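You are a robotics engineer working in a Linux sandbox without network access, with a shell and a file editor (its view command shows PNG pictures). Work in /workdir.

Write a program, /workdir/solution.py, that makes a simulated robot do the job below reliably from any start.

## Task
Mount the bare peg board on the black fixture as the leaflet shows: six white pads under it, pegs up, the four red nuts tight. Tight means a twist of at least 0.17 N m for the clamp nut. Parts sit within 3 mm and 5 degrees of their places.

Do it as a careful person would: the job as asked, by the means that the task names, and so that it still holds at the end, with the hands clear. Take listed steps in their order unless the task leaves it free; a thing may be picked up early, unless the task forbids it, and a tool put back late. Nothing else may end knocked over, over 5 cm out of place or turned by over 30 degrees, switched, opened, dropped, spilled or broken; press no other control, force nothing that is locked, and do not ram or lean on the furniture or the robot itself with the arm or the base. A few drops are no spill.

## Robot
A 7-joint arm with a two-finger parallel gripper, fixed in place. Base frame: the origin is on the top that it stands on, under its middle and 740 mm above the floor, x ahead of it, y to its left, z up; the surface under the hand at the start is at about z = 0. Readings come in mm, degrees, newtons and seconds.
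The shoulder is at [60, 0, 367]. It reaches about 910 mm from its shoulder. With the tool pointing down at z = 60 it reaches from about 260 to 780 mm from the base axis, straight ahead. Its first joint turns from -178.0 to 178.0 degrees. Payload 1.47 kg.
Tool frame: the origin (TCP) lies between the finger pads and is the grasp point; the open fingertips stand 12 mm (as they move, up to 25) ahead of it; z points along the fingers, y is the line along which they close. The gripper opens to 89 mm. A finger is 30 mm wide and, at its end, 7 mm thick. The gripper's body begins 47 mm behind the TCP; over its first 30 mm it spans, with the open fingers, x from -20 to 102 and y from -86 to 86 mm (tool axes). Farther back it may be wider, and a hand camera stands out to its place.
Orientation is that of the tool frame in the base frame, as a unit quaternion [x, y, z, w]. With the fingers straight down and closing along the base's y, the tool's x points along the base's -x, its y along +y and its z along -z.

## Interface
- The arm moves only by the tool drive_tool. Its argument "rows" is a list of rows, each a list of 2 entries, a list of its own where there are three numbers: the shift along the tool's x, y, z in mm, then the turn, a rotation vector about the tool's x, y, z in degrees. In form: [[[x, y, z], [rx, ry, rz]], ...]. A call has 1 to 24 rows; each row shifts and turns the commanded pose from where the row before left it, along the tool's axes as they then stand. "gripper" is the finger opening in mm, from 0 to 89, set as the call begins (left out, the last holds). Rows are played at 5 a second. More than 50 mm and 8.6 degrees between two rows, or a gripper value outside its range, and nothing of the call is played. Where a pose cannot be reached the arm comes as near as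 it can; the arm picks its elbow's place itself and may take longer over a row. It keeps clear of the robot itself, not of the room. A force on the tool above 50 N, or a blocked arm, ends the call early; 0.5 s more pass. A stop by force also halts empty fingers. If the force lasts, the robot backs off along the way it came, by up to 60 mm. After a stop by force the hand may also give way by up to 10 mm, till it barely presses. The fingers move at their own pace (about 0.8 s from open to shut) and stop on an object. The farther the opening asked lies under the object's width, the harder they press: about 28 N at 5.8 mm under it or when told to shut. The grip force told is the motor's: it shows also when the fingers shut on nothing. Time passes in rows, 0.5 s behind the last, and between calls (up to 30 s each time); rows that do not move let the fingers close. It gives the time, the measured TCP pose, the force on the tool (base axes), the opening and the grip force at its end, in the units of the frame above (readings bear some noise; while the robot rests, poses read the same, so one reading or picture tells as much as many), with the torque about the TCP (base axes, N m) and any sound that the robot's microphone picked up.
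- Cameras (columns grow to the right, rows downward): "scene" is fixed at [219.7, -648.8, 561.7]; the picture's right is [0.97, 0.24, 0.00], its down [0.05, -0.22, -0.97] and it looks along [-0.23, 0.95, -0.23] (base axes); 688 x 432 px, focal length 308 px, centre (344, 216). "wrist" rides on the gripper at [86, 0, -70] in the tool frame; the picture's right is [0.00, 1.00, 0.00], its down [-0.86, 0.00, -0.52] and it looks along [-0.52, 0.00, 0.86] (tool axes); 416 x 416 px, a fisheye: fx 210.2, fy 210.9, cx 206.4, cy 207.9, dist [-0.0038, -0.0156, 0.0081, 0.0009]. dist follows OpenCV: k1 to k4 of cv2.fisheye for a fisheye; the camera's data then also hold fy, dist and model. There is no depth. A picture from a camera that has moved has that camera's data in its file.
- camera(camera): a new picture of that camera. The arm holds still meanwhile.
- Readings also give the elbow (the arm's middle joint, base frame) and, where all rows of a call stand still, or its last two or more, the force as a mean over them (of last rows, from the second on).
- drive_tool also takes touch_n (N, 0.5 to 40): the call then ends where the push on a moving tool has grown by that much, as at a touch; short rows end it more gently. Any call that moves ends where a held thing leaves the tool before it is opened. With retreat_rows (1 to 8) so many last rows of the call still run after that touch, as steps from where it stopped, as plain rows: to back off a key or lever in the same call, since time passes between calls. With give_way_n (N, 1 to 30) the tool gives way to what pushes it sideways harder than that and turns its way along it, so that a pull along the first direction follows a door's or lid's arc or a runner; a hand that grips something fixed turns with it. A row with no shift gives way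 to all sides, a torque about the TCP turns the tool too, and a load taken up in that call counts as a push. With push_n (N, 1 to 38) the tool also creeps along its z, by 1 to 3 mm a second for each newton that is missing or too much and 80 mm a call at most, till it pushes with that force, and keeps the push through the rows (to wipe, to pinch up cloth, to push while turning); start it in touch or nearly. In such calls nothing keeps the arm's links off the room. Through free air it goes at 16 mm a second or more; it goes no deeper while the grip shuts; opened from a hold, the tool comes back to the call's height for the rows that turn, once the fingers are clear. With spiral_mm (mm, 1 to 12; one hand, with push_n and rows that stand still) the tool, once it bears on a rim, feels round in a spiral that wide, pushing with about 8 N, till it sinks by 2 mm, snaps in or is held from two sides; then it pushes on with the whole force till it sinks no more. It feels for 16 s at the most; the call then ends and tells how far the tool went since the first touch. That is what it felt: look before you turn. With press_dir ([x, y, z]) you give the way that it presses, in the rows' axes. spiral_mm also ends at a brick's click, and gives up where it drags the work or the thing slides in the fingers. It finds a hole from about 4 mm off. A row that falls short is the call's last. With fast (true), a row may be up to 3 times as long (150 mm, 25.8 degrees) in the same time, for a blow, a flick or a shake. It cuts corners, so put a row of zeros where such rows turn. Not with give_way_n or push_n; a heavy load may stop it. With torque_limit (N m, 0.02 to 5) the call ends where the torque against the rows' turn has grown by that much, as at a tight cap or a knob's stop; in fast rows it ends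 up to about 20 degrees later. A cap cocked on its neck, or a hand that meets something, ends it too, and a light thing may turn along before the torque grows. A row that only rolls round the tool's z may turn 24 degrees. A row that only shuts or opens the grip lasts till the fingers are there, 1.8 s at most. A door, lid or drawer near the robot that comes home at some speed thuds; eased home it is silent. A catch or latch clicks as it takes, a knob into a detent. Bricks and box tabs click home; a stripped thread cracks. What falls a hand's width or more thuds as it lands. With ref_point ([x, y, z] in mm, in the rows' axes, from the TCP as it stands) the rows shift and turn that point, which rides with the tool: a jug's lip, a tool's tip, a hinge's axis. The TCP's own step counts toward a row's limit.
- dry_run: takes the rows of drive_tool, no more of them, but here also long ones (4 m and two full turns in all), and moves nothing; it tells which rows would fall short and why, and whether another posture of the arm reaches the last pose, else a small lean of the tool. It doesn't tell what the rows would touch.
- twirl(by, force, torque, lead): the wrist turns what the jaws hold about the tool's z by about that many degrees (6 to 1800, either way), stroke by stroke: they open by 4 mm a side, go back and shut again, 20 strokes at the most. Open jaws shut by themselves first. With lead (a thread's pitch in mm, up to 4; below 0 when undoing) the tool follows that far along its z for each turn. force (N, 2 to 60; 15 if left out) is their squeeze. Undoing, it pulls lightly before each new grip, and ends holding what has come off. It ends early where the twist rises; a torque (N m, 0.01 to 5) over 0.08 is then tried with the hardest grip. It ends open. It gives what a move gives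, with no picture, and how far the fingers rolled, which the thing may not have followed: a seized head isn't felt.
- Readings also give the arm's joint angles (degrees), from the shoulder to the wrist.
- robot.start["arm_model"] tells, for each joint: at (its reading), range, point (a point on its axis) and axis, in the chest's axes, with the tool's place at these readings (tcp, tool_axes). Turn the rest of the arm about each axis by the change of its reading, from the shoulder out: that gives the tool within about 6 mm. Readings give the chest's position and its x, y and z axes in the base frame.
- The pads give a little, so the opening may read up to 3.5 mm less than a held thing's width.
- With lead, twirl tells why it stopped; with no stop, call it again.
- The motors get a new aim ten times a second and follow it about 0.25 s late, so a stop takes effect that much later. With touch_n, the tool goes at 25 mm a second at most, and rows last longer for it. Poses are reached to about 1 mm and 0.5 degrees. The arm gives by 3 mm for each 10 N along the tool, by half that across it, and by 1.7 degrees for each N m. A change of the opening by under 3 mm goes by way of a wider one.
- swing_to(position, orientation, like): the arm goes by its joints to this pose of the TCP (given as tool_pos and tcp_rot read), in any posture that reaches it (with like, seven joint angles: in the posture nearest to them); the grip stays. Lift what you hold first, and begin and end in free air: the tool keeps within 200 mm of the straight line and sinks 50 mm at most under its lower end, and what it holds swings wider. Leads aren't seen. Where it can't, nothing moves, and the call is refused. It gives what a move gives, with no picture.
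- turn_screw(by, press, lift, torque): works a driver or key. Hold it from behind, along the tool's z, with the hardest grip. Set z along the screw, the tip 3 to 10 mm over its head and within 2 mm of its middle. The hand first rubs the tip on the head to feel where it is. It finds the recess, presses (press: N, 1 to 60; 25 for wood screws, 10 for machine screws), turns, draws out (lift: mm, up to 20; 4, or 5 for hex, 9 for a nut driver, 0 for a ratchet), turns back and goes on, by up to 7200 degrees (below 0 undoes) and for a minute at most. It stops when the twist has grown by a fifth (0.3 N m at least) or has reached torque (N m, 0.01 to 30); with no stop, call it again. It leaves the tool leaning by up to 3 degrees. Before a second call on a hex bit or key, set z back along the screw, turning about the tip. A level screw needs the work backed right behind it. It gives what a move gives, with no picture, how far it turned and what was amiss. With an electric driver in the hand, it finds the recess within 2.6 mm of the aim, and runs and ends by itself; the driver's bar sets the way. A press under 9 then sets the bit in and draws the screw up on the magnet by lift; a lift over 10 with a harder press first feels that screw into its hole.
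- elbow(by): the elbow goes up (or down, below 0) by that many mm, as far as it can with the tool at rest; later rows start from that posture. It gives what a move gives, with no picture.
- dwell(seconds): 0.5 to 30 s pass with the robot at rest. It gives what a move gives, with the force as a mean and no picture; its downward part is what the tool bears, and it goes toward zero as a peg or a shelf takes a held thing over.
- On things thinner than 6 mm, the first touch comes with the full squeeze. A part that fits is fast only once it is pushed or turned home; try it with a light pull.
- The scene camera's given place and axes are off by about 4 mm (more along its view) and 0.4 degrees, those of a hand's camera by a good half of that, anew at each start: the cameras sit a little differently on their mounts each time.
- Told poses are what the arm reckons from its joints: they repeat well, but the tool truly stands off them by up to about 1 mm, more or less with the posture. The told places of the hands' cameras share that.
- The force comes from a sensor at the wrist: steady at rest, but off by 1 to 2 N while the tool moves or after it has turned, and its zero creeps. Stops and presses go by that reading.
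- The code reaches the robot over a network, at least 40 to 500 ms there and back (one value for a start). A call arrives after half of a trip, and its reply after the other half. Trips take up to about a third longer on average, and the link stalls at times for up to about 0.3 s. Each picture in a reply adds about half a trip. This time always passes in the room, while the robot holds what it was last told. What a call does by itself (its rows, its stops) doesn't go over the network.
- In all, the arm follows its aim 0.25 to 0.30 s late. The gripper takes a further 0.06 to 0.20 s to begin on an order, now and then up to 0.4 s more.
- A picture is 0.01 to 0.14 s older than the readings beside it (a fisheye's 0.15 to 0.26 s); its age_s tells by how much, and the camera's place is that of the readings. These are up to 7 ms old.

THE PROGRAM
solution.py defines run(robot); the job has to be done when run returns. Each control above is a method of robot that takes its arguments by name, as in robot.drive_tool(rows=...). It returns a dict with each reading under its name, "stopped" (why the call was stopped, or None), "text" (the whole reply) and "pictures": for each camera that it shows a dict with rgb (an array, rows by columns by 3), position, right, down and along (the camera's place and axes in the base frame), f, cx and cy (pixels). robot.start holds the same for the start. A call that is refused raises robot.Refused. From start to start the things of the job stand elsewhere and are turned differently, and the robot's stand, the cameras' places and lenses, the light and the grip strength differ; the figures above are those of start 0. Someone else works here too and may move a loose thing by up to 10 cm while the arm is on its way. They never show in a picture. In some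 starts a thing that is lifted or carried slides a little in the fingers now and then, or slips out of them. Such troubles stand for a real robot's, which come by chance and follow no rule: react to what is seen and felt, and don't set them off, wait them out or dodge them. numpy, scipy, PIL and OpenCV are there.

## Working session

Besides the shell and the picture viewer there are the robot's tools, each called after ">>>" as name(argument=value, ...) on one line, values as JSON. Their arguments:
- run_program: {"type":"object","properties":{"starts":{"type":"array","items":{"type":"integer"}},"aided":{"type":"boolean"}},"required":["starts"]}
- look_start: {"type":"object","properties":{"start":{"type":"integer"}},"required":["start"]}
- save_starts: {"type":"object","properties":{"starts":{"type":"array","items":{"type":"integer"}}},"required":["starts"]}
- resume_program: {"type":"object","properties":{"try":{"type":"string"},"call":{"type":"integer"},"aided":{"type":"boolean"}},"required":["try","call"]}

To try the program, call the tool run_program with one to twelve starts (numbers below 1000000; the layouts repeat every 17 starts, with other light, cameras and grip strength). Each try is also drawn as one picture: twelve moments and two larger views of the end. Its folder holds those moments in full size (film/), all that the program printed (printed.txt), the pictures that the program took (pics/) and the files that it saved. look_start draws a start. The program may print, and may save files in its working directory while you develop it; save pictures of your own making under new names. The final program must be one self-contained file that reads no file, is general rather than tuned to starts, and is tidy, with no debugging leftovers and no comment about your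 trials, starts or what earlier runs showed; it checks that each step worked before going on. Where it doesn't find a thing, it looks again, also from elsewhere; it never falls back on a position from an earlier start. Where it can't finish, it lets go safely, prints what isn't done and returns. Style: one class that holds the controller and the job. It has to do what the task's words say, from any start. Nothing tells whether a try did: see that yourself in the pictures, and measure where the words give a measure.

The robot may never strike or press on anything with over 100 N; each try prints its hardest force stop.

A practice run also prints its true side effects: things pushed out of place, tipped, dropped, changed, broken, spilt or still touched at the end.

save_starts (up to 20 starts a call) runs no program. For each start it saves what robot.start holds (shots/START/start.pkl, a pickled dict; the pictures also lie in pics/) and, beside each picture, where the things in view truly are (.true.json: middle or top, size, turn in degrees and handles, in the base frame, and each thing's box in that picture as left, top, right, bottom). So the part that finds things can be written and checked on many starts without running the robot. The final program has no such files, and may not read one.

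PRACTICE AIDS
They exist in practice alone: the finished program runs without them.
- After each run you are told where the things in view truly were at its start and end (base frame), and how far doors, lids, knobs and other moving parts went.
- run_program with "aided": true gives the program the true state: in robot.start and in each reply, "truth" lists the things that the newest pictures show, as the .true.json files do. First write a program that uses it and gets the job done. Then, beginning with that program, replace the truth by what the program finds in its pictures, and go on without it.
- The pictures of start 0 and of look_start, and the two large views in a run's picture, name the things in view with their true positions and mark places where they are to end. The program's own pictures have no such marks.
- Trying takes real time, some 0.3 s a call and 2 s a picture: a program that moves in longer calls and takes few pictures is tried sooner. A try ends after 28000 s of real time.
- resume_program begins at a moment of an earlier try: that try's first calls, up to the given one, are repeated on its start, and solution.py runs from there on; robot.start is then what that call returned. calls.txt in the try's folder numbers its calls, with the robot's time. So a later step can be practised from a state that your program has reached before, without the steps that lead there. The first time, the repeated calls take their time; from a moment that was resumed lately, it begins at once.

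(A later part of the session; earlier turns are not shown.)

>>> run_program(starts=[63,64,65,66,67,1020,2041,3064,4085,5107,6129,7150], aided=false)

```text
start 63: the program ran to its end; ended at 1089 s after 398 calls; force stops 0; side effects: none; picture: runs/033_start63/film.png
truly, at the start (base frame, mm): spacer pad middle [643.0, 113.0, 7.0], turned 146.0 degrees; spacer pad middle [383.0, -54.0, 7.0], turned 178.0 degrees; spacer pad middle [320.0, 85.0, 7.0], turned -145.0 degrees; spacer pad middle [302.0, 281.0, 7.0], turned 38.0 degrees; spacer pad middle [302.0, 341.0, 7.0], turned 68.0 degrees; spacer pad middle [464.0, 120.0, 7.0], turned 50.0 degrees; bare peg board middle [785.0, 240.0, 47.0], turned 0.0 degrees; clamp nut middle [466.0, 58.0, 8.0], turned -161.0 degrees; clamp nut middle [530.0, 350.0, 8.0], turned -28.0 degrees; clamp nut middle [371.0, 169.0, 8.0], turned 90.0 degrees; clamp nut middle [647.0, 233.0, 8.0], turned 56.0 degrees
truly, at the end (base frame, mm): spacer pad middle [538.0, 239.0, 19.0], turned 180.0 degrees; spacer pad middle [427.0, 296.0, 19.0], turned -120.0 degrees; spacer pad middle [594.0, 296.0, 19.0], turned -120.0 degrees; spacer pad middle [426.0, 183.0, 19.0], turned 0.0 degrees; spacer pad middle [482.0, 240.0, 19.0], turned 60.0 degrees; spacer pad middle [594.0, 184.0, 19.0], turned 0.0 degrees; bare peg board middle [510.0, 239.0, 26.0], turned 0.0 degrees; clamp nut middle [594.0, 296.0, 34.0], turned -65.0 degrees; clamp nut middle [594.0, 184.0, 34.0], turned 165.0 degrees; clamp nut middle [426.0, 184.0, 34.0], turned -160.0 degrees; clamp nut middle [426.0, 296.0, 34.0], turned 177.0 degrees; fixture leaflet middle [495.0, 495.0, 133.0], turned 0.0 degrees; brown led block middle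 [120.0, 165.0, 13.0], turned 0.0 degrees
The board is mounted and its four nuts are tight.

start 64: the program ran to its end; ended at 1125 s after 422 calls; force stops 0; side effects: none; picture: runs/033_start64/film.png
truly, at the start (base frame, mm): spacer pad middle [292.0, 125.0, 7.0], turned -20.0 degrees; spacer pad middle [237.0, 15.0, 7.0], turned 165.0 degrees; spacer pad middle [457.0, 273.0, 7.0], turned -83.0 degrees; spacer pad middle [335.0, 199.0, 7.0], turned -172.0 degrees; spacer pad middle [526.0, 154.0, 7.0], turned 28.0 degrees; spacer pad middle [444.0, -132.0, 7.0], turned 0.0 degrees; bare peg board middle [216.0, -195.0, 47.0], turned -135.0 degrees; clamp nut middle [357.0, -171.0, 8.0], turned -111.0 degrees; clamp nut middle [587.0, 133.0, 8.0], turned -116.0 degrees; clamp nut middle [252.0, -275.0, 8.0], turned 146.0 degrees; clamp nut middle [173.0, -274.0, 8.0], turned 105.0 degrees; fixture leaflet middle [598.0, -181.0, 133.0], turned -136.0 degrees; four-stud bridge middle [718.0, 244.0, 12.0], turned -135.0 degrees
truly, at the end (base frame, mm): spacer pad middle [430.0, 20.0, 19.0], turned -15.0 degrees; spacer pad middle [509.0, 20.0, 19.0], turned 165.0 degrees; spacer pad middle [391.0, -99.0, 19.0], turned -135.0 degrees; spacer pad middle [390.0, -20.0, 19.0], turned 165.0 degrees; spacer pad middle [430.0, 99.0, 19.0], turned 45.0 degrees; spacer pad middle [311.0, -19.0, 19.0], turned -136.0 degrees; bare peg board middle [411.0, 1.0, 26.0], turned -135.0 degrees; clamp nut middle [430.0, 99.0, 34.0], turned -3.0 degrees; clamp nut middle [390.0, -99.0, 34.0], turned -61.0 degrees; clamp nut middle [311.0, -20.0, 34.0], turned -82.0 degrees; clamp nut middle [509.0, 20.0, 34.0], turned -34.0 degrees; fixture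 leaflet middle [598.0, -181.0, 133.0], turned -136.0 degrees; four-stud bridge middle [718.0, 244.0, 12.0], turned -135.0 degrees; brown led block middle [633.0, 329.0, 13.0], turned -135.0 degrees
The board is mounted and its four nuts are tight.

start 65: the program ran to its end; ended at 1079 s after 430 calls; force stops 0; side effects: none; picture: runs/033_start65/film.png
truly, at the start (base frame, mm): spacer pad middle [428.0, 147.0, 7.0], turned -152.0 degrees; spacer pad middle [329.0, 186.0, 7.0], turned 13.0 degrees; spacer pad middle [569.0, -9.0, 7.0], turned -50.0 degrees; spacer pad middle [388.0, -163.0, 7.0], turned -66.0 degrees; spacer pad middle [227.0, -60.0, 7.0], turned -172.0 degrees; spacer pad middle [311.0, -4.0, 7.0], turned 84.0 degrees; bare peg board middle [689.0, -279.0, 47.0], turned -45.0 degrees; clamp nut middle [525.0, 36.0, 8.0], turned 95.0 degrees; clamp nut middle [340.0, -111.0, 8.0], turned 75.0 degrees; clamp nut middle [778.0, -178.0, 8.0], turned -179.0 degrees; clamp nut middle [348.0, -47.0, 8.0], turned 146.0 degrees; fixture leaflet middle [710.0, 79.0, 133.0], turned -44.0 degrees
truly, at the end (base frame, mm): spacer pad middle [594.0, -105.0, 19.0], turned 135.0 degrees; spacer pad middle [396.0, -65.0, 19.0], turned -45.0 degrees; spacer pad middle [475.0, 14.0, 19.0], turned -45.0 degrees; spacer pad middle [475.0, -65.0, 19.0], turned -45.0 degrees; spacer pad middle [514.0, -184.0, 19.0], turned -165.0 degrees; spacer pad middle [515.0, -104.0, 19.0], turned 75.0 degrees; bare peg board middle [495.0, -85.0, 26.0], turned -45.0 degrees; clamp nut middle [515.0, -184.0, 34.0], turned 115.0 degrees; clamp nut middle [396.0, -65.0, 34.0], turned 157.0 degrees; clamp nut middle [475.0, 14.0, 34.0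], turned -76.0 degrees; clamp nut middle [594.0, -105.0, 34.0], turned -118.0 degrees; fixture leaflet middle [710.0, 79.0, 133.0], turned -44.0 degrees; four-stud bridge middle [251.0, 223.0, 12.0], turned -45.0 degrees; brown led block middle [166.0, 138.0, 13.0], turned -45.0 degrees
The board is mounted and its four nuts are tight.

start 66: the program ran to its end; ended at 998 s after 370 calls; force stops 0; side effects: none; picture: runs/033_start66/film.png
truly, at the start (base frame, mm): spacer pad middle [479.0, 101.0, 7.0], turned -96.0 degrees; spacer pad middle [364.0, 279.0, 7.0], turned 97.0 degrees; spacer pad middle [381.0, -2.0, 7.0], turned -136.0 degrees; spacer pad middle [283.0, 260.0, 7.0], turned 61.0 degrees; spacer pad middle [380.0, 70.0, 7.0], turned -12.0 degrees; spacer pad middle [275.0, 393.0, 7.0], turned -101.0 degrees; bare peg board middle [785.0, 240.0, 47.0], turned 0.0 degrees; clamp nut middle [422.0, 135.0, 8.0], turned 90.0 degrees; clamp nut middle [280.0, 207.0, 8.0], turned -100.0 degrees; clamp nut middle [577.0, 361.0, 8.0], turned 126.0 degrees; clamp nut middle [554.0, 117.0, 8.0], turned -71.0 degrees
truly, at the end (base frame, mm): spacer pad middle [538.0, 240.0, 19.0], turned -60.0 degrees; spacer pad middle [426.0, 184.0, 19.0], turned 120.0 degrees; spacer pad middle [594.0, 296.0, 19.0], turned -120.0 degrees; spacer pad middle [426.0, 296.0, 19.0], turned 60.0 degrees; spacer pad middle [482.0, 240.0, 19.0], turned 0.0 degrees; spacer pad middle [594.0, 184.0, 19.0], turned 180.0 degrees; bare peg board middle [509.0, 240.0, 26.0], turned 0.0 degrees; clamp nut middle [594.0, 184.0, 34.0], turned 98.0 degrees; clamp nut middle [594.0, 296.0, 34.0], turned -32.0 degrees; clamp nut middle [426.0,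 296.0, 34.0], turned -58.0 degrees; clamp nut middle [426.0, 184.0, 34.0], turned 39.0 degrees; fixture leaflet middle [572.0, 499.0, 133.0], turned 1.0 degrees; four-stud bridge middle [120.0, 285.0, 12.0], turned 0.0 degrees; brown led block middle [120.0, 165.0, 13.0], turned 0.0 degrees
The board is mounted and its four nuts are tight.

start 67: the program ran to its end; ended at 1049 s after 430 calls; force stops 0; side effects: none; picture: runs/033_start67/film.png
truly, at the start (base frame, mm): spacer pad middle [275.0, 41.0, 7.0], turned 28.0 degrees; spacer pad middle [173.0, 83.0, 7.0], turned -54.0 degrees; spacer pad middle [203.0, 237.0, 7.0], turned -130.0 degrees; spacer pad middle [158.0, 518.0, 7.0], turned -103.0 degrees; spacer pad middle [401.0, 145.0, 7.0], turned 89.0 degrees; spacer pad middle [408.0, 413.0, 7.0], turned 48.0 degrees; bare peg board middle [685.0, 290.0, 47.0], turned 0.0 degrees; clamp nut middle [161.0, 350.0, 8.0], turned 145.0 degrees; clamp nut middle [288.0, 407.0, 8.0], turned -130.0 degrees; clamp nut middle [476.0, 164.0, 8.0], turned -50.0 degrees; clamp nut middle [211.0, 355.0, 8.0], turned -31.0 degrees; fixture leaflet middle [458.0, 567.0, 133.0], turned -1.0 degrees
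truly, at the end (base frame, mm): spacer pad middle [326.0, 234.0, 19.0], turned 60.0 degrees; spacer pad middle [494.0, 234.0, 19.0], turned -60.0 degrees; spacer pad middle [382.0, 290.0, 19.0], turned 180.0 degrees; spacer pad middle [326.0, 346.0, 19.0], turned 120.0 degrees; spacer pad middle [438.0, 290.0, 19.0], turned 120.0 degrees; spacer pad middle [494.0, 346.0, 19.0], turned -180.0 degrees; bare peg board middle [409.0, 291.0, 26.0], turned 0.0 degrees; clamp nut middle [326.0, 346.0, 34.0], turned -163.0 degrees; clamp nut middle [494.0, 234.0, 34.0], turned -156.0 degrees; clamp nut middle [494.0, 346.0, 34.0], turned 53.0 degrees; clamp nut middle [326.0, 234.0, 34.0], turned 5.0 degrees; fixture leaflet middle [458.0, 567.0, 133.0], turned -1.0 degrees; four-stud bridge middle [20.0, 335.0, 12.0], turned 0.0 degrees; brown led block middle [20.0, 215.0, 13.0], turned 0.0 degrees
The board is mounted and its four nuts are tight.

start 1020: the program ran to its end; ended at 1010 s after 389 calls; force stops 0; side effects: none; picture: runs/033_start1020/film.png
truly, at the start (base frame, mm): spacer pad middle [263.0, 390.0, 7.0], turned 59.0 degrees; spacer pad middle [311.0, 146.0, 7.0], turned 0.0 degrees; spacer pad middle [381.0, 102.0, 7.0], turned 65.0 degrees; spacer pad middle [155.0, 313.0, 7.0], turned -146.0 degrees; spacer pad middle [191.0, 151.0, 7.0], turned 157.0 degrees; spacer pad middle [226.0, 315.0, 7.0], turned -106.0 degrees; bare peg board middle [735.0, 240.0, 47.0], turned 0.0 degrees; clamp nut middle [324.0, 279.0, 8.0], turned -112.0 degrees; clamp nut middle [471.0, 10.0, 8.0], turned 145.0 degrees; clamp nut middle [622.0, 183.0, 8.0], turned 1.0 degrees; clamp nut middle [575.0, 46.0, 8.0], turned 15.0 degrees
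truly, at the end (base frame, mm): spacer pad middle [376.0, 184.0, 19.0], turned 0.0 degrees; spacer pad middle [488.0, 240.0, 19.0], turned 0.0 degrees; spacer pad middle [432.0, 239.0, 19.0], turned 60.0 degrees; spacer pad middle [544.0, 183.0, 19.0], turned -180.0 degrees; spacer pad middle [376.0, 296.0, 19.0], turned 121.0 degrees; spacer pad middle [544.0, 295.0, 19.0], turned -120.0 degrees; bare peg board middle [460.0, 239.0, 26.0], turned 0.0 degrees; clamp nut middle [544.0, 184.0, 34.0], turned -12.0 degrees; clamp nut middle [544.0, 296.0, 34.0], turned -104.0 degrees; clamp nut middle [376.0, 184.0, 34.0], turned 94.0 degrees; clamp nut middle [376.0, 296.0, 34.0], turned 149.0 degrees; fixture leaflet middle [564.0, 505.0, 133.0], turned 4.0 degrees; four-stud bridge middle [70.0, 285.0, 12.0], turned 0.0 degrees; brown led block middle [70.0, 165.0, 13.0], turned 0.0 degrees
The board is mounted and its four nuts are tight.

start 2041: the program ran to its end; ended at 1165 s after 383 calls; force stops 0; side effects: none; picture: runs/033_start2041/film.png
truly, at the start (base frame, mm): spacer pad middle [488.0, 79.0, 7.0], turned 105.0 degrees; spacer pad middle [196.0, 276.0, 7.0], turned -71.0 degrees; spacer pad middle [278.0, 329.0, 7.0], turned -128.0 degrees; spacer pad middle [496.0, 147.0, 7.0], turned -152.0 degrees; spacer pad middle [363.0, 36.0, 7.0], turned -34.0 degrees; spacer pad middle [347.0, 359.0, 7.0], turned -143.0 degrees; bare peg board middle [785.0, 290.0, 47.0], turned 0.0 degrees; clamp nut middle [587.0, 390.0, 8.0], turned -67.0 degrees; clamp nut middle [323.0, 272.0, 8.0], turned -130.0 degrees; clamp nut middle [666.0, 330.0, 8.0], turned 141.0 degrees; clamp nut middle [649.0, 216.0, 8.0], turned 151.0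 degrees; four-stud bridge middle [120.0, 335.0, 12.0], turned 0.0 degrees; fixture leaflet middle [579.0, 561.0, 133.0], turned 4.0 degrees; brown led block middle [120.0, 215.0, 13.0], turned 0.0 degrees; three-stud bridge middle [65.0, 320.0, 12.0], turned 0.0 degrees; black resistor block middle [65.0, 425.0, 12.0], turned 0.0 degrees
truly, at the end (base frame, mm): spacer pad middle [538.0, 290.0, 19.0], turned 120.0 degrees; spacer pad middle [594.0, 234.0, 19.0], turned -120.0 degrees; spacer pad middle [426.0, 234.0, 19.0], turned -180.0 degrees; spacer pad middle [482.0, 289.0, 19.0], turned -120.0 degrees; spacer pad middle [426.0, 346.0, 19.0], turned 1.0 degrees; spacer pad middle [594.0, 346.0, 19.0], turned -120.0 degrees; bare peg board middle [509.0, 290.0, 26.0], turned 0.0 degrees; clamp nut middle [594.0, 234.0, 34.0], turned -10.0 degrees; clamp nut middle [594.0, 346.0, 34.0], turned -66.0 degrees; clamp nut middle [426.0, 234.0, 34.0], turned -138.0 degrees; clamp nut middle [426.0, 346.0, 34.0], turned -86.0 degrees; fixture leaflet middle [579.0, 561.0, 133.0], turned 4.0 degrees; four-stud bridge middle [120.0, 335.0, 12.0], turned 0.0 degrees; brown led block middle [120.0, 215.0, 13.0], turned 0.0 degrees
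The board is mounted and its four nuts are tight.

start 3064: the program ran to its end; ended at 1080 s after 439 calls; force stops 0; side effects: none; picture: runs/033_start3064/film.png
truly, at the start (base frame, mm): spacer pad middle [142.0, -170.0, 7.0], turned -48.0 degrees; spacer pad middle [77.0, -292.0, 7.0], turned -158.0 degrees; spacer pad middle [55.0, -195.0, 7.0], turned 85.0 degrees; spacer pad middle [361.0, -316.0, 7.0], turned -166.0 degrees; spacer pad middle [364.0, -496.0, 7.0], turned -110.0 degrees; spacer pad middle [363.0, -120.0, 7.0], turned -167.0 degrees; bare peg board middle [240.0, -685.0, 47.0], turned -90.0 degrees; clamp nut middle [319.0, -202.0, 8.0], turned -19.0 degrees; clamp nut middle [232.0, -193.0, 8.0], turned 159.0 degrees; clamp nut middle [375.0, -173.0, 8.0], turned -96.0 degrees; clamp nut middle [56.0, -459.0, 8.0], turned 43.0 degrees
truly, at the end (base frame, mm): spacer pad middle [184.0, -494.0, 19.0], turned -31.0 degrees; spacer pad middle [241.0, -382.0, 19.0], turned -150.0 degrees; spacer pad middle [297.0, -326.0, 19.0], turned 90.0 degrees; spacer pad middle [185.0, -326.0, 19.0], turned -91.0 degrees; spacer pad middle [296.0, -494.0, 19.0], turned 30.0 degrees; spacer pad middle [240.0, -437.0, 19.0], turned 150.0 degrees; bare peg board middle [241.0, -409.0, 26.0], turned -90.0 degrees; clamp nut middle [184.0, -494.0, 34.0], turned 24.0 degrees; clamp nut middle [184.0, -326.0, 34.0], turned -148.0 degrees; clamp nut middle [296.0, -326.0, 34.0], turned -7.0 degrees; clamp nut middle [296.0, -494.0, 34.0], turned 152.0 degrees; fixture leaflet middle [525.0, -440.0, 133.0], turned -90.0 degrees; four-stud bridge middle [285.0, -20.0, 12.0], turned -90.0 degrees; brown led block middle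 [165.0, -20.0, 13.0], turned -90.0 degrees
The board is mounted and its four nuts are tight.

start 4085: the program ran to its end; ended at 1018 s after 372 calls; force stops 0; side effects: none; picture: runs/033_start4085/film.png
truly, at the start (base frame, mm): spacer pad middle [346.0, 168.0, 7.0], turned 129.0 degrees; spacer pad middle [242.0, 143.0, 7.0], turned 32.0 degrees; spacer pad middle [166.0, 247.0, 7.0], turned 129.0 degrees; spacer pad middle [239.0, 376.0, 7.0], turned 77.0 degrees; spacer pad middle [481.0, 112.0, 7.0], turned -26.0 degrees; spacer pad middle [239.0, 226.0, 7.0], turned -126.0 degrees; bare peg board middle [685.0, 290.0, 47.0], turned 0.0 degrees; clamp nut middle [308.0, 419.0, 8.0], turned -129.0 degrees; clamp nut middle [609.0, 431.0, 8.0], turned 11.0 degrees; clamp nut middle [425.0, 398.0, 8.0], turned -29.0 degrees; clamp nut middle [571.0, 309.0, 8.0], turned -24.0 degrees; fixture leaflet middle [386.0, 571.0, 133.0], turned 0.0 degrees; four-stud bridge middle [20.0, 335.0, 12.0], turned 0.0 degrees; brown led block middle [20.0, 215.0, 13.0], turned 0.0 degrees
truly, at the end (base frame, mm): spacer pad middle [326.0, 346.0, 19.0], turned 60.0 degrees; spacer pad middle [326.0, 234.0, 19.0], turned 0.0 degrees; spacer pad middle [494.0, 234.0, 19.0], turned 120.0 degrees; spacer pad middle [382.0, 290.0, 19.0], turned 60.0 degrees; spacer pad middle [438.0, 290.0, 19.0], turned 0.0 degrees; spacer pad middle [494.0, 346.0, 19.0], turned -120.0 degrees; bare peg board middle [409.0, 290.0, 26.0], turned 0.0 degrees; clamp nut middle [326.0, 346.0, 34.0], turned -44.0 degrees; clamp nut middle [326.0, 234.0, 34.0], turned 99.0 degrees; clamp nut middle [494.0, 234.0, 34.0], turned -5.0 degrees; clamp nut middle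 [494.0, 346.0, 34.0], turned 70.0 degrees; fixture leaflet middle [386.0, 571.0, 133.0], turned 0.0 degrees; four-stud bridge middle [20.0, 335.0, 12.0], turned 0.0 degrees; brown led block middle [20.0, 215.0, 13.0], turned 0.0 degrees
The board is mounted and its four nuts are tight.

start 5107: the program ran to its end; ended at 1100 s after 384 calls; force stops 0; side effects: none; picture: runs/033_start5107/film.png
truly, at the start (base frame, mm): spacer pad middle [594.0, 68.0, 7.0], turned -170.0 degrees; spacer pad middle [340.0, 209.0, 7.0], turned 173.0 degrees; spacer pad middle [325.0, 338.0, 7.0], turned 90.0 degrees; spacer pad middle [415.0, 35.0, 7.0], turned -145.0 degrees; spacer pad middle [467.0, 358.0, 7.0], turned 161.0 degrees; spacer pad middle [325.0, 282.0, 7.0], turned 37.0 degrees; bare peg board middle [835.0, 240.0, 47.0], turned 0.0 degrees; clamp nut middle [723.0, 323.0, 8.0], turned 120.0 degrees; clamp nut middle [708.0, 202.0, 8.0], turned -50.0 degrees; clamp nut middle [690.0, 135.0, 8.0], turned -177.0 degrees; clamp nut middle [482.0, 96.0, 8.0], turned 50.0 degrees; fixture leaflet middle [595.0, 520.0, 133.0], turned 2.0 degrees; four-stud bridge middle [170.0, 285.0, 12.0], turned 0.0 degrees; black resistor block middle [115.0, 375.0, 12.0], turned 0.0 degrees; three-stud bridge middle [115.0, 270.0, 12.0], turned 0.0 degrees; brown led block middle [170.0, 165.0, 13.0], turned 0.0 degrees
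truly, at the end (base frame, mm): spacer pad middle [588.0, 240.0, 19.0], turned -120.0 degrees; spacer pad middle [644.0, 296.0, 19.0], turned 180.0 degrees; spacer pad middle [476.0, 184.0, 19.0], turned 60.0 degrees; spacer pad middle [532.0, 239.0, 19.0], turned -120.0 degrees; spacer pad middle [644.0, 184.0, 19.0], turned -60.0 degrees; spacer pad middle [476.0, 296.0, 19.0], turned 0.0 degrees; bare peg board middle [559.0, 240.0, 26.0], turned 0.0 degrees; clamp nut middle [644.0, 184.0, 34.0], turned -154.0 degrees; clamp nut middle [476.0, 184.0, 34.0], turned 40.0 degrees; clamp nut middle [476.0, 296.0, 34.0], turned -27.0 degrees; clamp nut middle [644.0, 296.0, 34.0], turned 142.0 degrees; fixture leaflet middle [595.0, 520.0, 133.0], turned 2.0 degrees; four-stud bridge middle [170.0, 285.0, 12.0], turned 0.0 degrees; brown led block middle [170.0, 165.0, 13.0], turned 0.0 degrees
The board is mounted and its four nuts are tight.

start 6129: the program ran to its end; ended at 1092 s after 482 calls; force stops 0; side effects: none; picture: runs/033_start6129/film.png
truly, at the start (base frame, mm): spacer pad middle [247.0, 400.0, 7.0], turned -52.0 degrees; spacer pad middle [185.0, 39.0, 7.0], turned -77.0 degrees; spacer pad middle [296.0, 151.0, 7.0], turned 114.0 degrees; spacer pad middle [481.0, 126.0, 7.0], turned 10.0 degrees; spacer pad middle [74.0, 253.0, 7.0], turned 149.0 degrees; spacer pad middle [393.0, 160.0, 7.0], turned -48.0 degrees; bare peg board middle [685.0, 290.0, 47.0], turned 0.0 degrees; clamp nut middle [190.0, 252.0, 8.0], turned 31.0 degrees; clamp nut middle [459.0, 391.0, 8.0], turned 171.0 degrees; clamp nut middle [273.0, 318.0, 8.0], turned -123.0 degrees; clamp nut middle [489.0, 441.0, 8.0], turned -80.0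 degrees; four-stud bridge middle [20.0, 335.0, 12.0], turned 0.0 degrees; black resistor block middle [-35.0, 425.0, 12.0], turned 0.0 degrees; three-stud bridge middle [-35.0, 320.0, 12.0], turned 0.0 degrees; brown led block middle [20.0, 215.0, 13.0], turned 0.0 degrees; yellow lamp block middle [-90.0, 325.0, 23.0], turned 0.0 degrees
truly, at the end (base frame, mm): spacer pad middle [326.0, 234.0, 19.0], turned -60.0 degrees; spacer pad middle [326.0, 346.0, 19.0], turned -60.0 degrees; spacer pad middle [494.0, 346.0, 19.0], turned 120.0 degrees; spacer pad middle [438.0, 290.0, 19.0], turned 0.0 degrees; spacer pad middle [494.0, 233.0, 19.0], turned 121.0 degrees; spacer pad middle [382.0, 290.0, 19.0], turned -60.0 degrees; bare peg board middle [410.0, 290.0, 26.0], turned 0.0 degrees; clamp nut middle [494.0, 346.0, 34.0], turned 98.0 degrees; clamp nut middle [494.0, 234.0, 34.0], turned -150.0 degrees; clamp nut middle [326.0, 346.0, 34.0], turned 7.0 degrees; clamp nut middle [326.0, 234.0, 34.0], turned 22.0 degrees; fixture leaflet middle [440.0, 575.0, 133.0], turned 0.0 degrees; four-stud bridge middle [20.0, 335.0, 12.0], turned 0.0 degrees; brown led block middle [20.0, 215.0, 13.0], turned 0.0 degrees
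The board is mounted and its four nuts are tight.

start 7150: the program ran to its end; ended at 1001 s after 405 calls; force stops 0; side effects: none; picture: runs/033_start7150/film.png
truly, at the start (base frame, mm): spacer pad middle [577.0, 134.0, 7.0], turned 127.0 degrees; spacer pad middle [516.0, 103.0, 7.0], turned -177.0 degrees; spacer pad middle [345.0, 253.0, 7.0], turned -96.0 degrees; spacer pad middle [351.0, 343.0, 7.0], turned 30.0 degrees; spacer pad middle [514.0, 369.0, 7.0], turned 134.0 degrees; spacer pad middle [296.0, 431.0, 7.0], turned 141.0 degrees; bare peg board middle [835.0, 240.0, 47.0], turned 0.0 degrees; clamp nut middle [692.0, 326.0, 8.0], turned 18.0 degrees; clamp nut middle [793.0, 360.0, 8.0], turned 55.0 degrees; clamp nut middle [726.0, 156.0, 8.0], turned -171.0 degrees; clamp nut middle [411.0, 325.0, 8.0], turned -67.0 degrees
truly, at the end (base frame, mm): spacer pad middle [644.0, 184.0, 19.0], turned 59.0 degrees; spacer pad middle [532.0, 240.0, 19.0], turned -180.0 degrees; spacer pad middle [644.0, 296.0, 19.0], turned -120.0 degrees; spacer pad middle [588.0, 240.0, 19.0], turned 0.0 degrees; spacer pad middle [476.0, 184.0, 19.0], turned 120.0 degrees; spacer pad middle [476.0, 296.0, 19.0], turned 60.0 degrees; bare peg board middle [560.0, 240.0, 26.0], turned 0.0 degrees; clamp nut middle [476.0, 296.0, 34.0], turned 125.0 degrees; clamp nut middle [644.0, 184.0, 34.0], turned 132.0 degrees; clamp nut middle [644.0, 296.0, 34.0], turned -69.0 degrees; clamp nut middle [476.0, 184.0, 34.0], turned 25.0 degrees; fixture leaflet middle [590.0, 524.0, 133.0], turned 0.0 degrees; four-stud bridge middle [170.0, 285.0, 12.0], turned 0.0 degrees; brown led block middle [170.0, 165.0, 13.0], turned 0.0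 degrees
The board is mounted and its four nuts are tight.
```

```bash
cd /workdir; cmp solution.py dev/prog.py && echo same; for d in runs/033_start*; do echo $d $(ls $d/pics/*.png | wc -l) pics, twirls $(grep -c twirl $d/calls.txt), swings $(grep -c swing_to $d/calls.txt); done
cat > dev/sheet.py <<'E'
import sys, glob, os
from PIL import Image, ImageDraw
run, out = sys.argv[1], sys.argv[2]
fs = sorted(glob.glob(run + '/pics/*_wrist.png'), key=lambda f: int(os.path.basename(f).split('_')[0]))[10:]
n, w = 9, 200
S = Image.new('RGB', (n * w, ((len(fs) + n - 1) // n) * 160))
for k, f in enumerate(fs):
    im = Image.open(f).convert('RGB').crop((20, 40, 396, 340)).resize((w, 160))
    ImageDraw.Draw(im).text((2, 2), os.path.basename(f).split('_')[0], fill='yellow')
    S.paste(im, (k % n * w, k // n * 160))
S.save(out)
E
python dev/sheet.py runs/032_start60 dev/sheet60.png; python dev/sheet.py runs/033_start3064 dev/sheet3064.png; python dev/sheet.py runs/033_start65 dev/sheet65.png
```

```text
same
runs/033_start1020 43 pics, twirls 44, swings 3
runs/033_start2041 43 pics, twirls 44, swings 1
runs/033_start3064 50 pics, twirls 44, swings 2
runs/033_start4085 42 pics, twirls 44, swings 2
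runs/033_start5107 42 pics, twirls 45, swings 1
runs/033_start6129 61 pics, twirls 44, swings 4
runs/033_start63 45 pics, twirls 44, swings 1
runs/033_start64 48 pics, twirls 44, swings 2
runs/033_start65 50 pics, twirls 45, swings 1
runs/033_start66 42 pics, twirls 44, swings 1
runs/033_start67 51 pics, twirls 44, swings 2
runs/033_start7150 46 pics, twirls 44, swings 1
```

View /workdir/dev/sheet60.png

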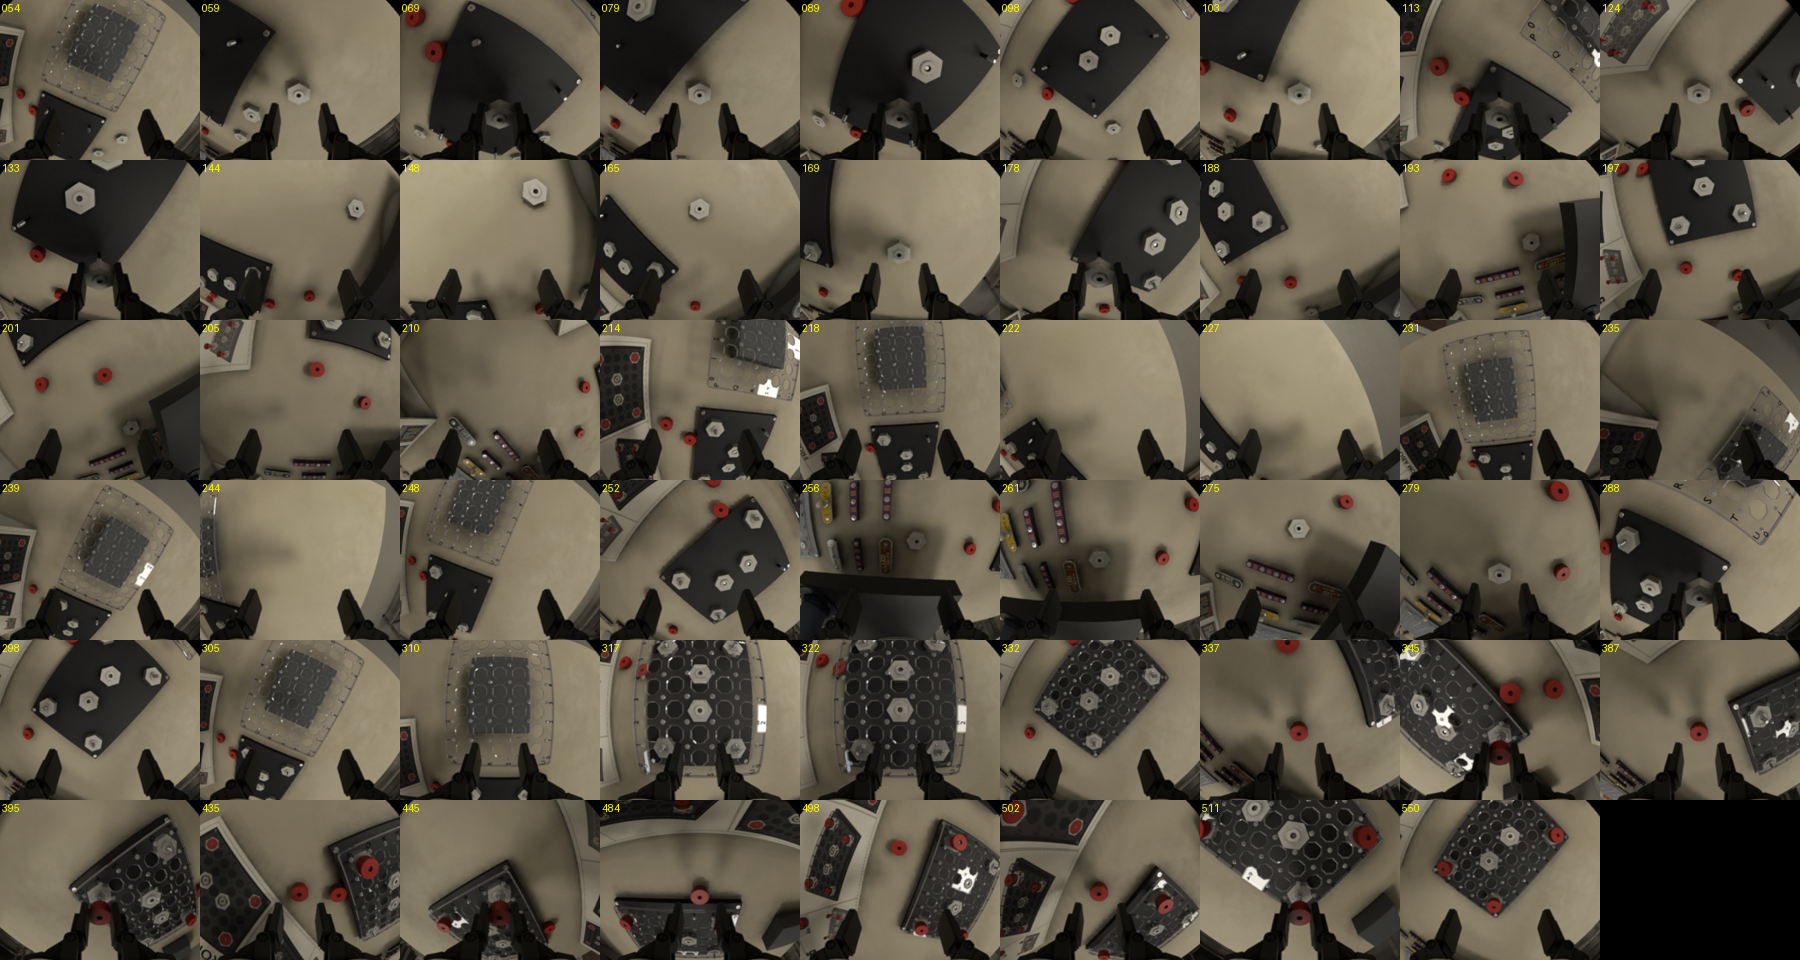

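View /workdir/dev/sheet3064.png

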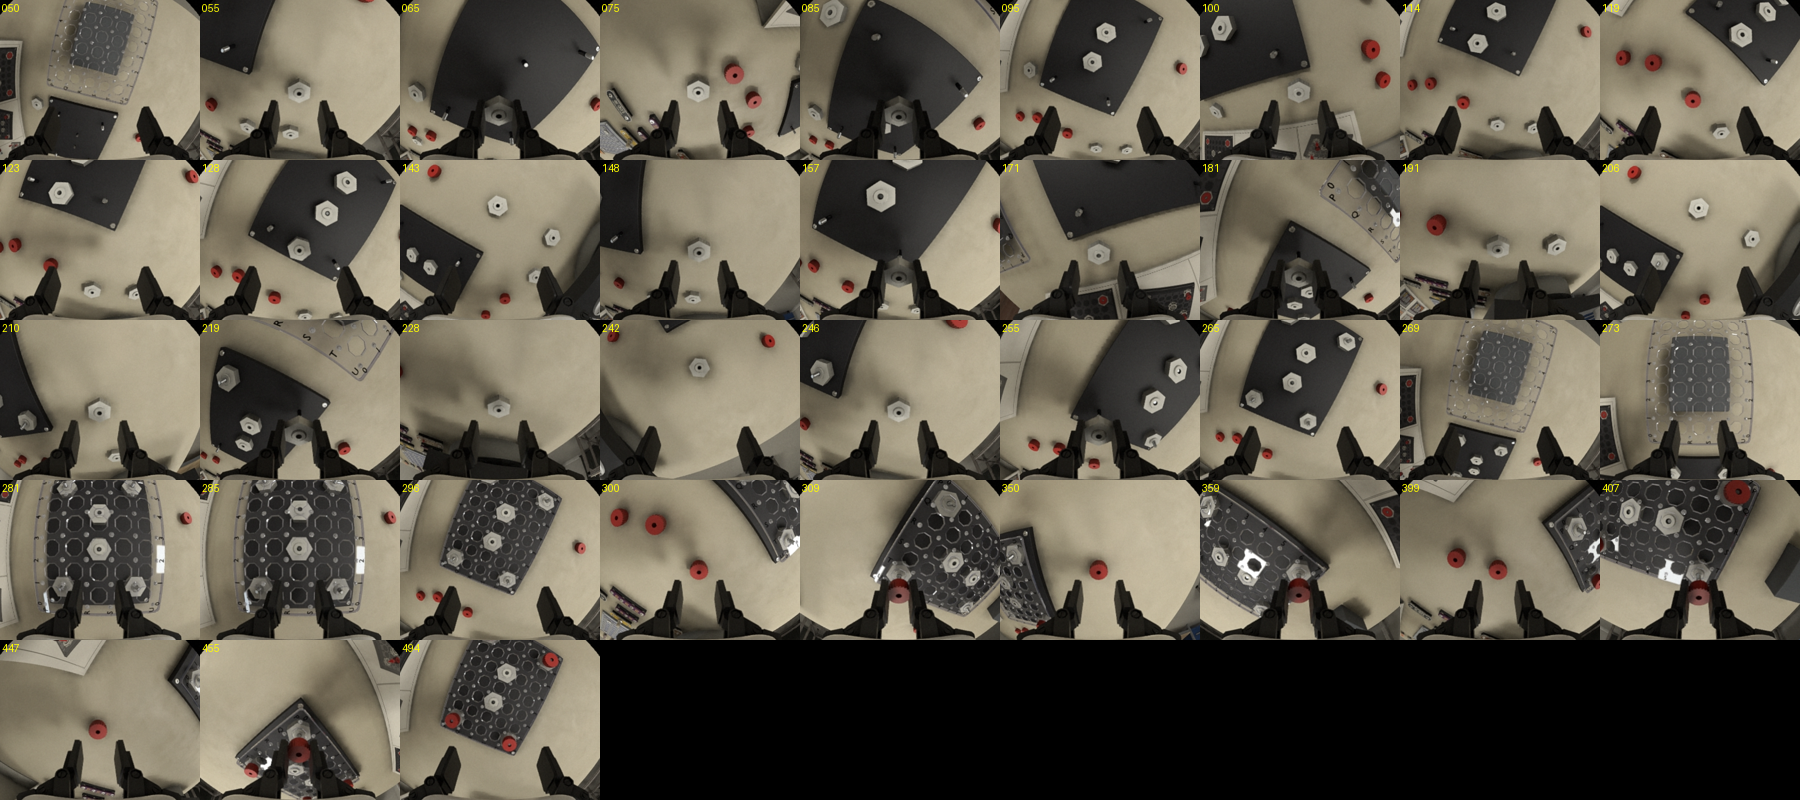

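View /workdir/dev/sheet65.png

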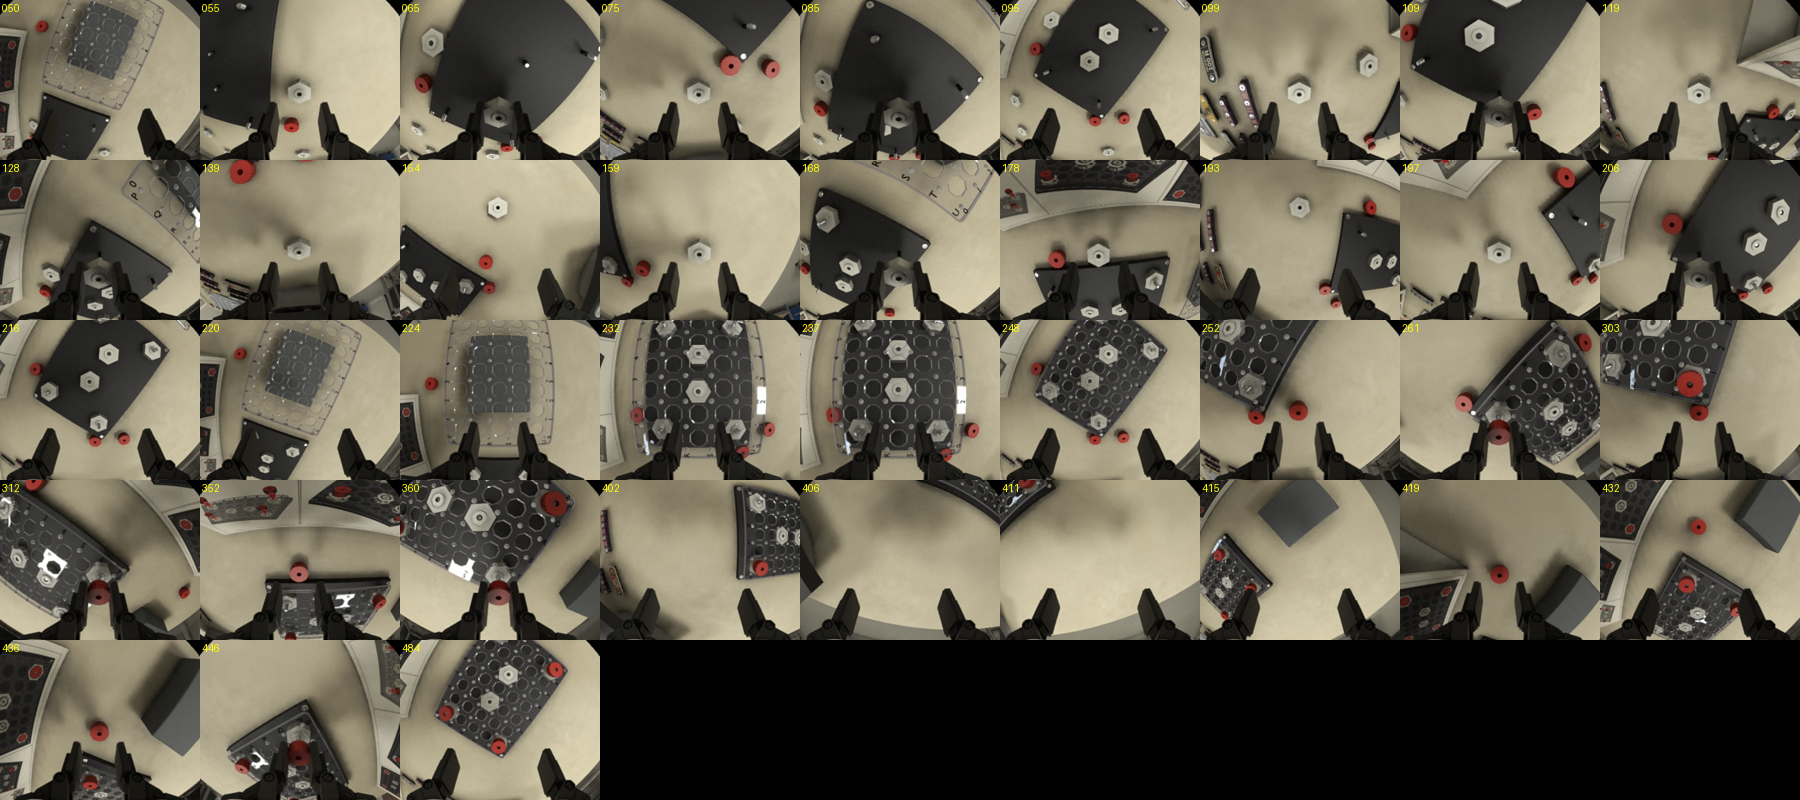

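```bash
cd /workdir; cat dev/rp.py | head -60; for r in 033_start6129 033_start67 032_start61 033_start64 032_start54; do python dev/sheet.py runs/$r dev/sheet_$r.png; done; ls runs | awk -F_start '{print $2%17, $0}' | awk '$1==9'
```

```text
"""Rebuild views from a logged try."""
import sys,pickle,glob,os,re; sys.path.insert(0,'dev')
import numpy as np, cv2
from prog import *
np.set_printoptions(precision=2,suppress=True,linewidth=200)
def load(folder):
    L=pickle.load(open(f'{folder}/log.pkl','rb')); j=PegBoardJob(Record(start=L[0][2]))
    txt=open(f'{folder}/printed.txt').read()
    m=re.findall(r'<fit_plate plate \[(.*?)\] (\S+) mount \[(.*?)\] \[(.*?)\]',txt)[2]
    f=lambda s: np.array(s.split(),float)
    j.mount=np.r_[f(m[2]),f(m[3])/10]; j.plate=Record(centre=f(m[0]),yaw=float(m[1]),mount=j.mount)
    b=[t for t in L[0][2].get('truth',[]) if 'bare' in t['name']]
    c=j.plate.centre+spin(j.plate.yaw)@[275,0,0] if not b else np.array(b[0]['centre'])
    j.board=Record(centre=np.r_[c[:2],47.],axes=spin(j.plate.yaw)); j.block=solid(c,j.plate.yaw,np.add(BLOCK,2),0,45)
    j.cells=grid(j.plate.centre*[1,1,0],np.eye(3),(EXTENT,EXTENT),CELL)
    cams=[k for k,e in enumerate(L) if e[0]=='camera' and 'wrist' in e[2]['pictures']]
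    def V(k):
        j.read(L[k-1][2]); v=j.view_from(L[k][2]['pictures']['wrist']); j.develop(v); v.truth=L[k][2].get('truth',[]); v.k=k
        return v
    V(cams[0])
    return j,L,cams,V
9 013_start9
9 020_start26
9 030_start43
9 032_start60
9 033_start6129
```

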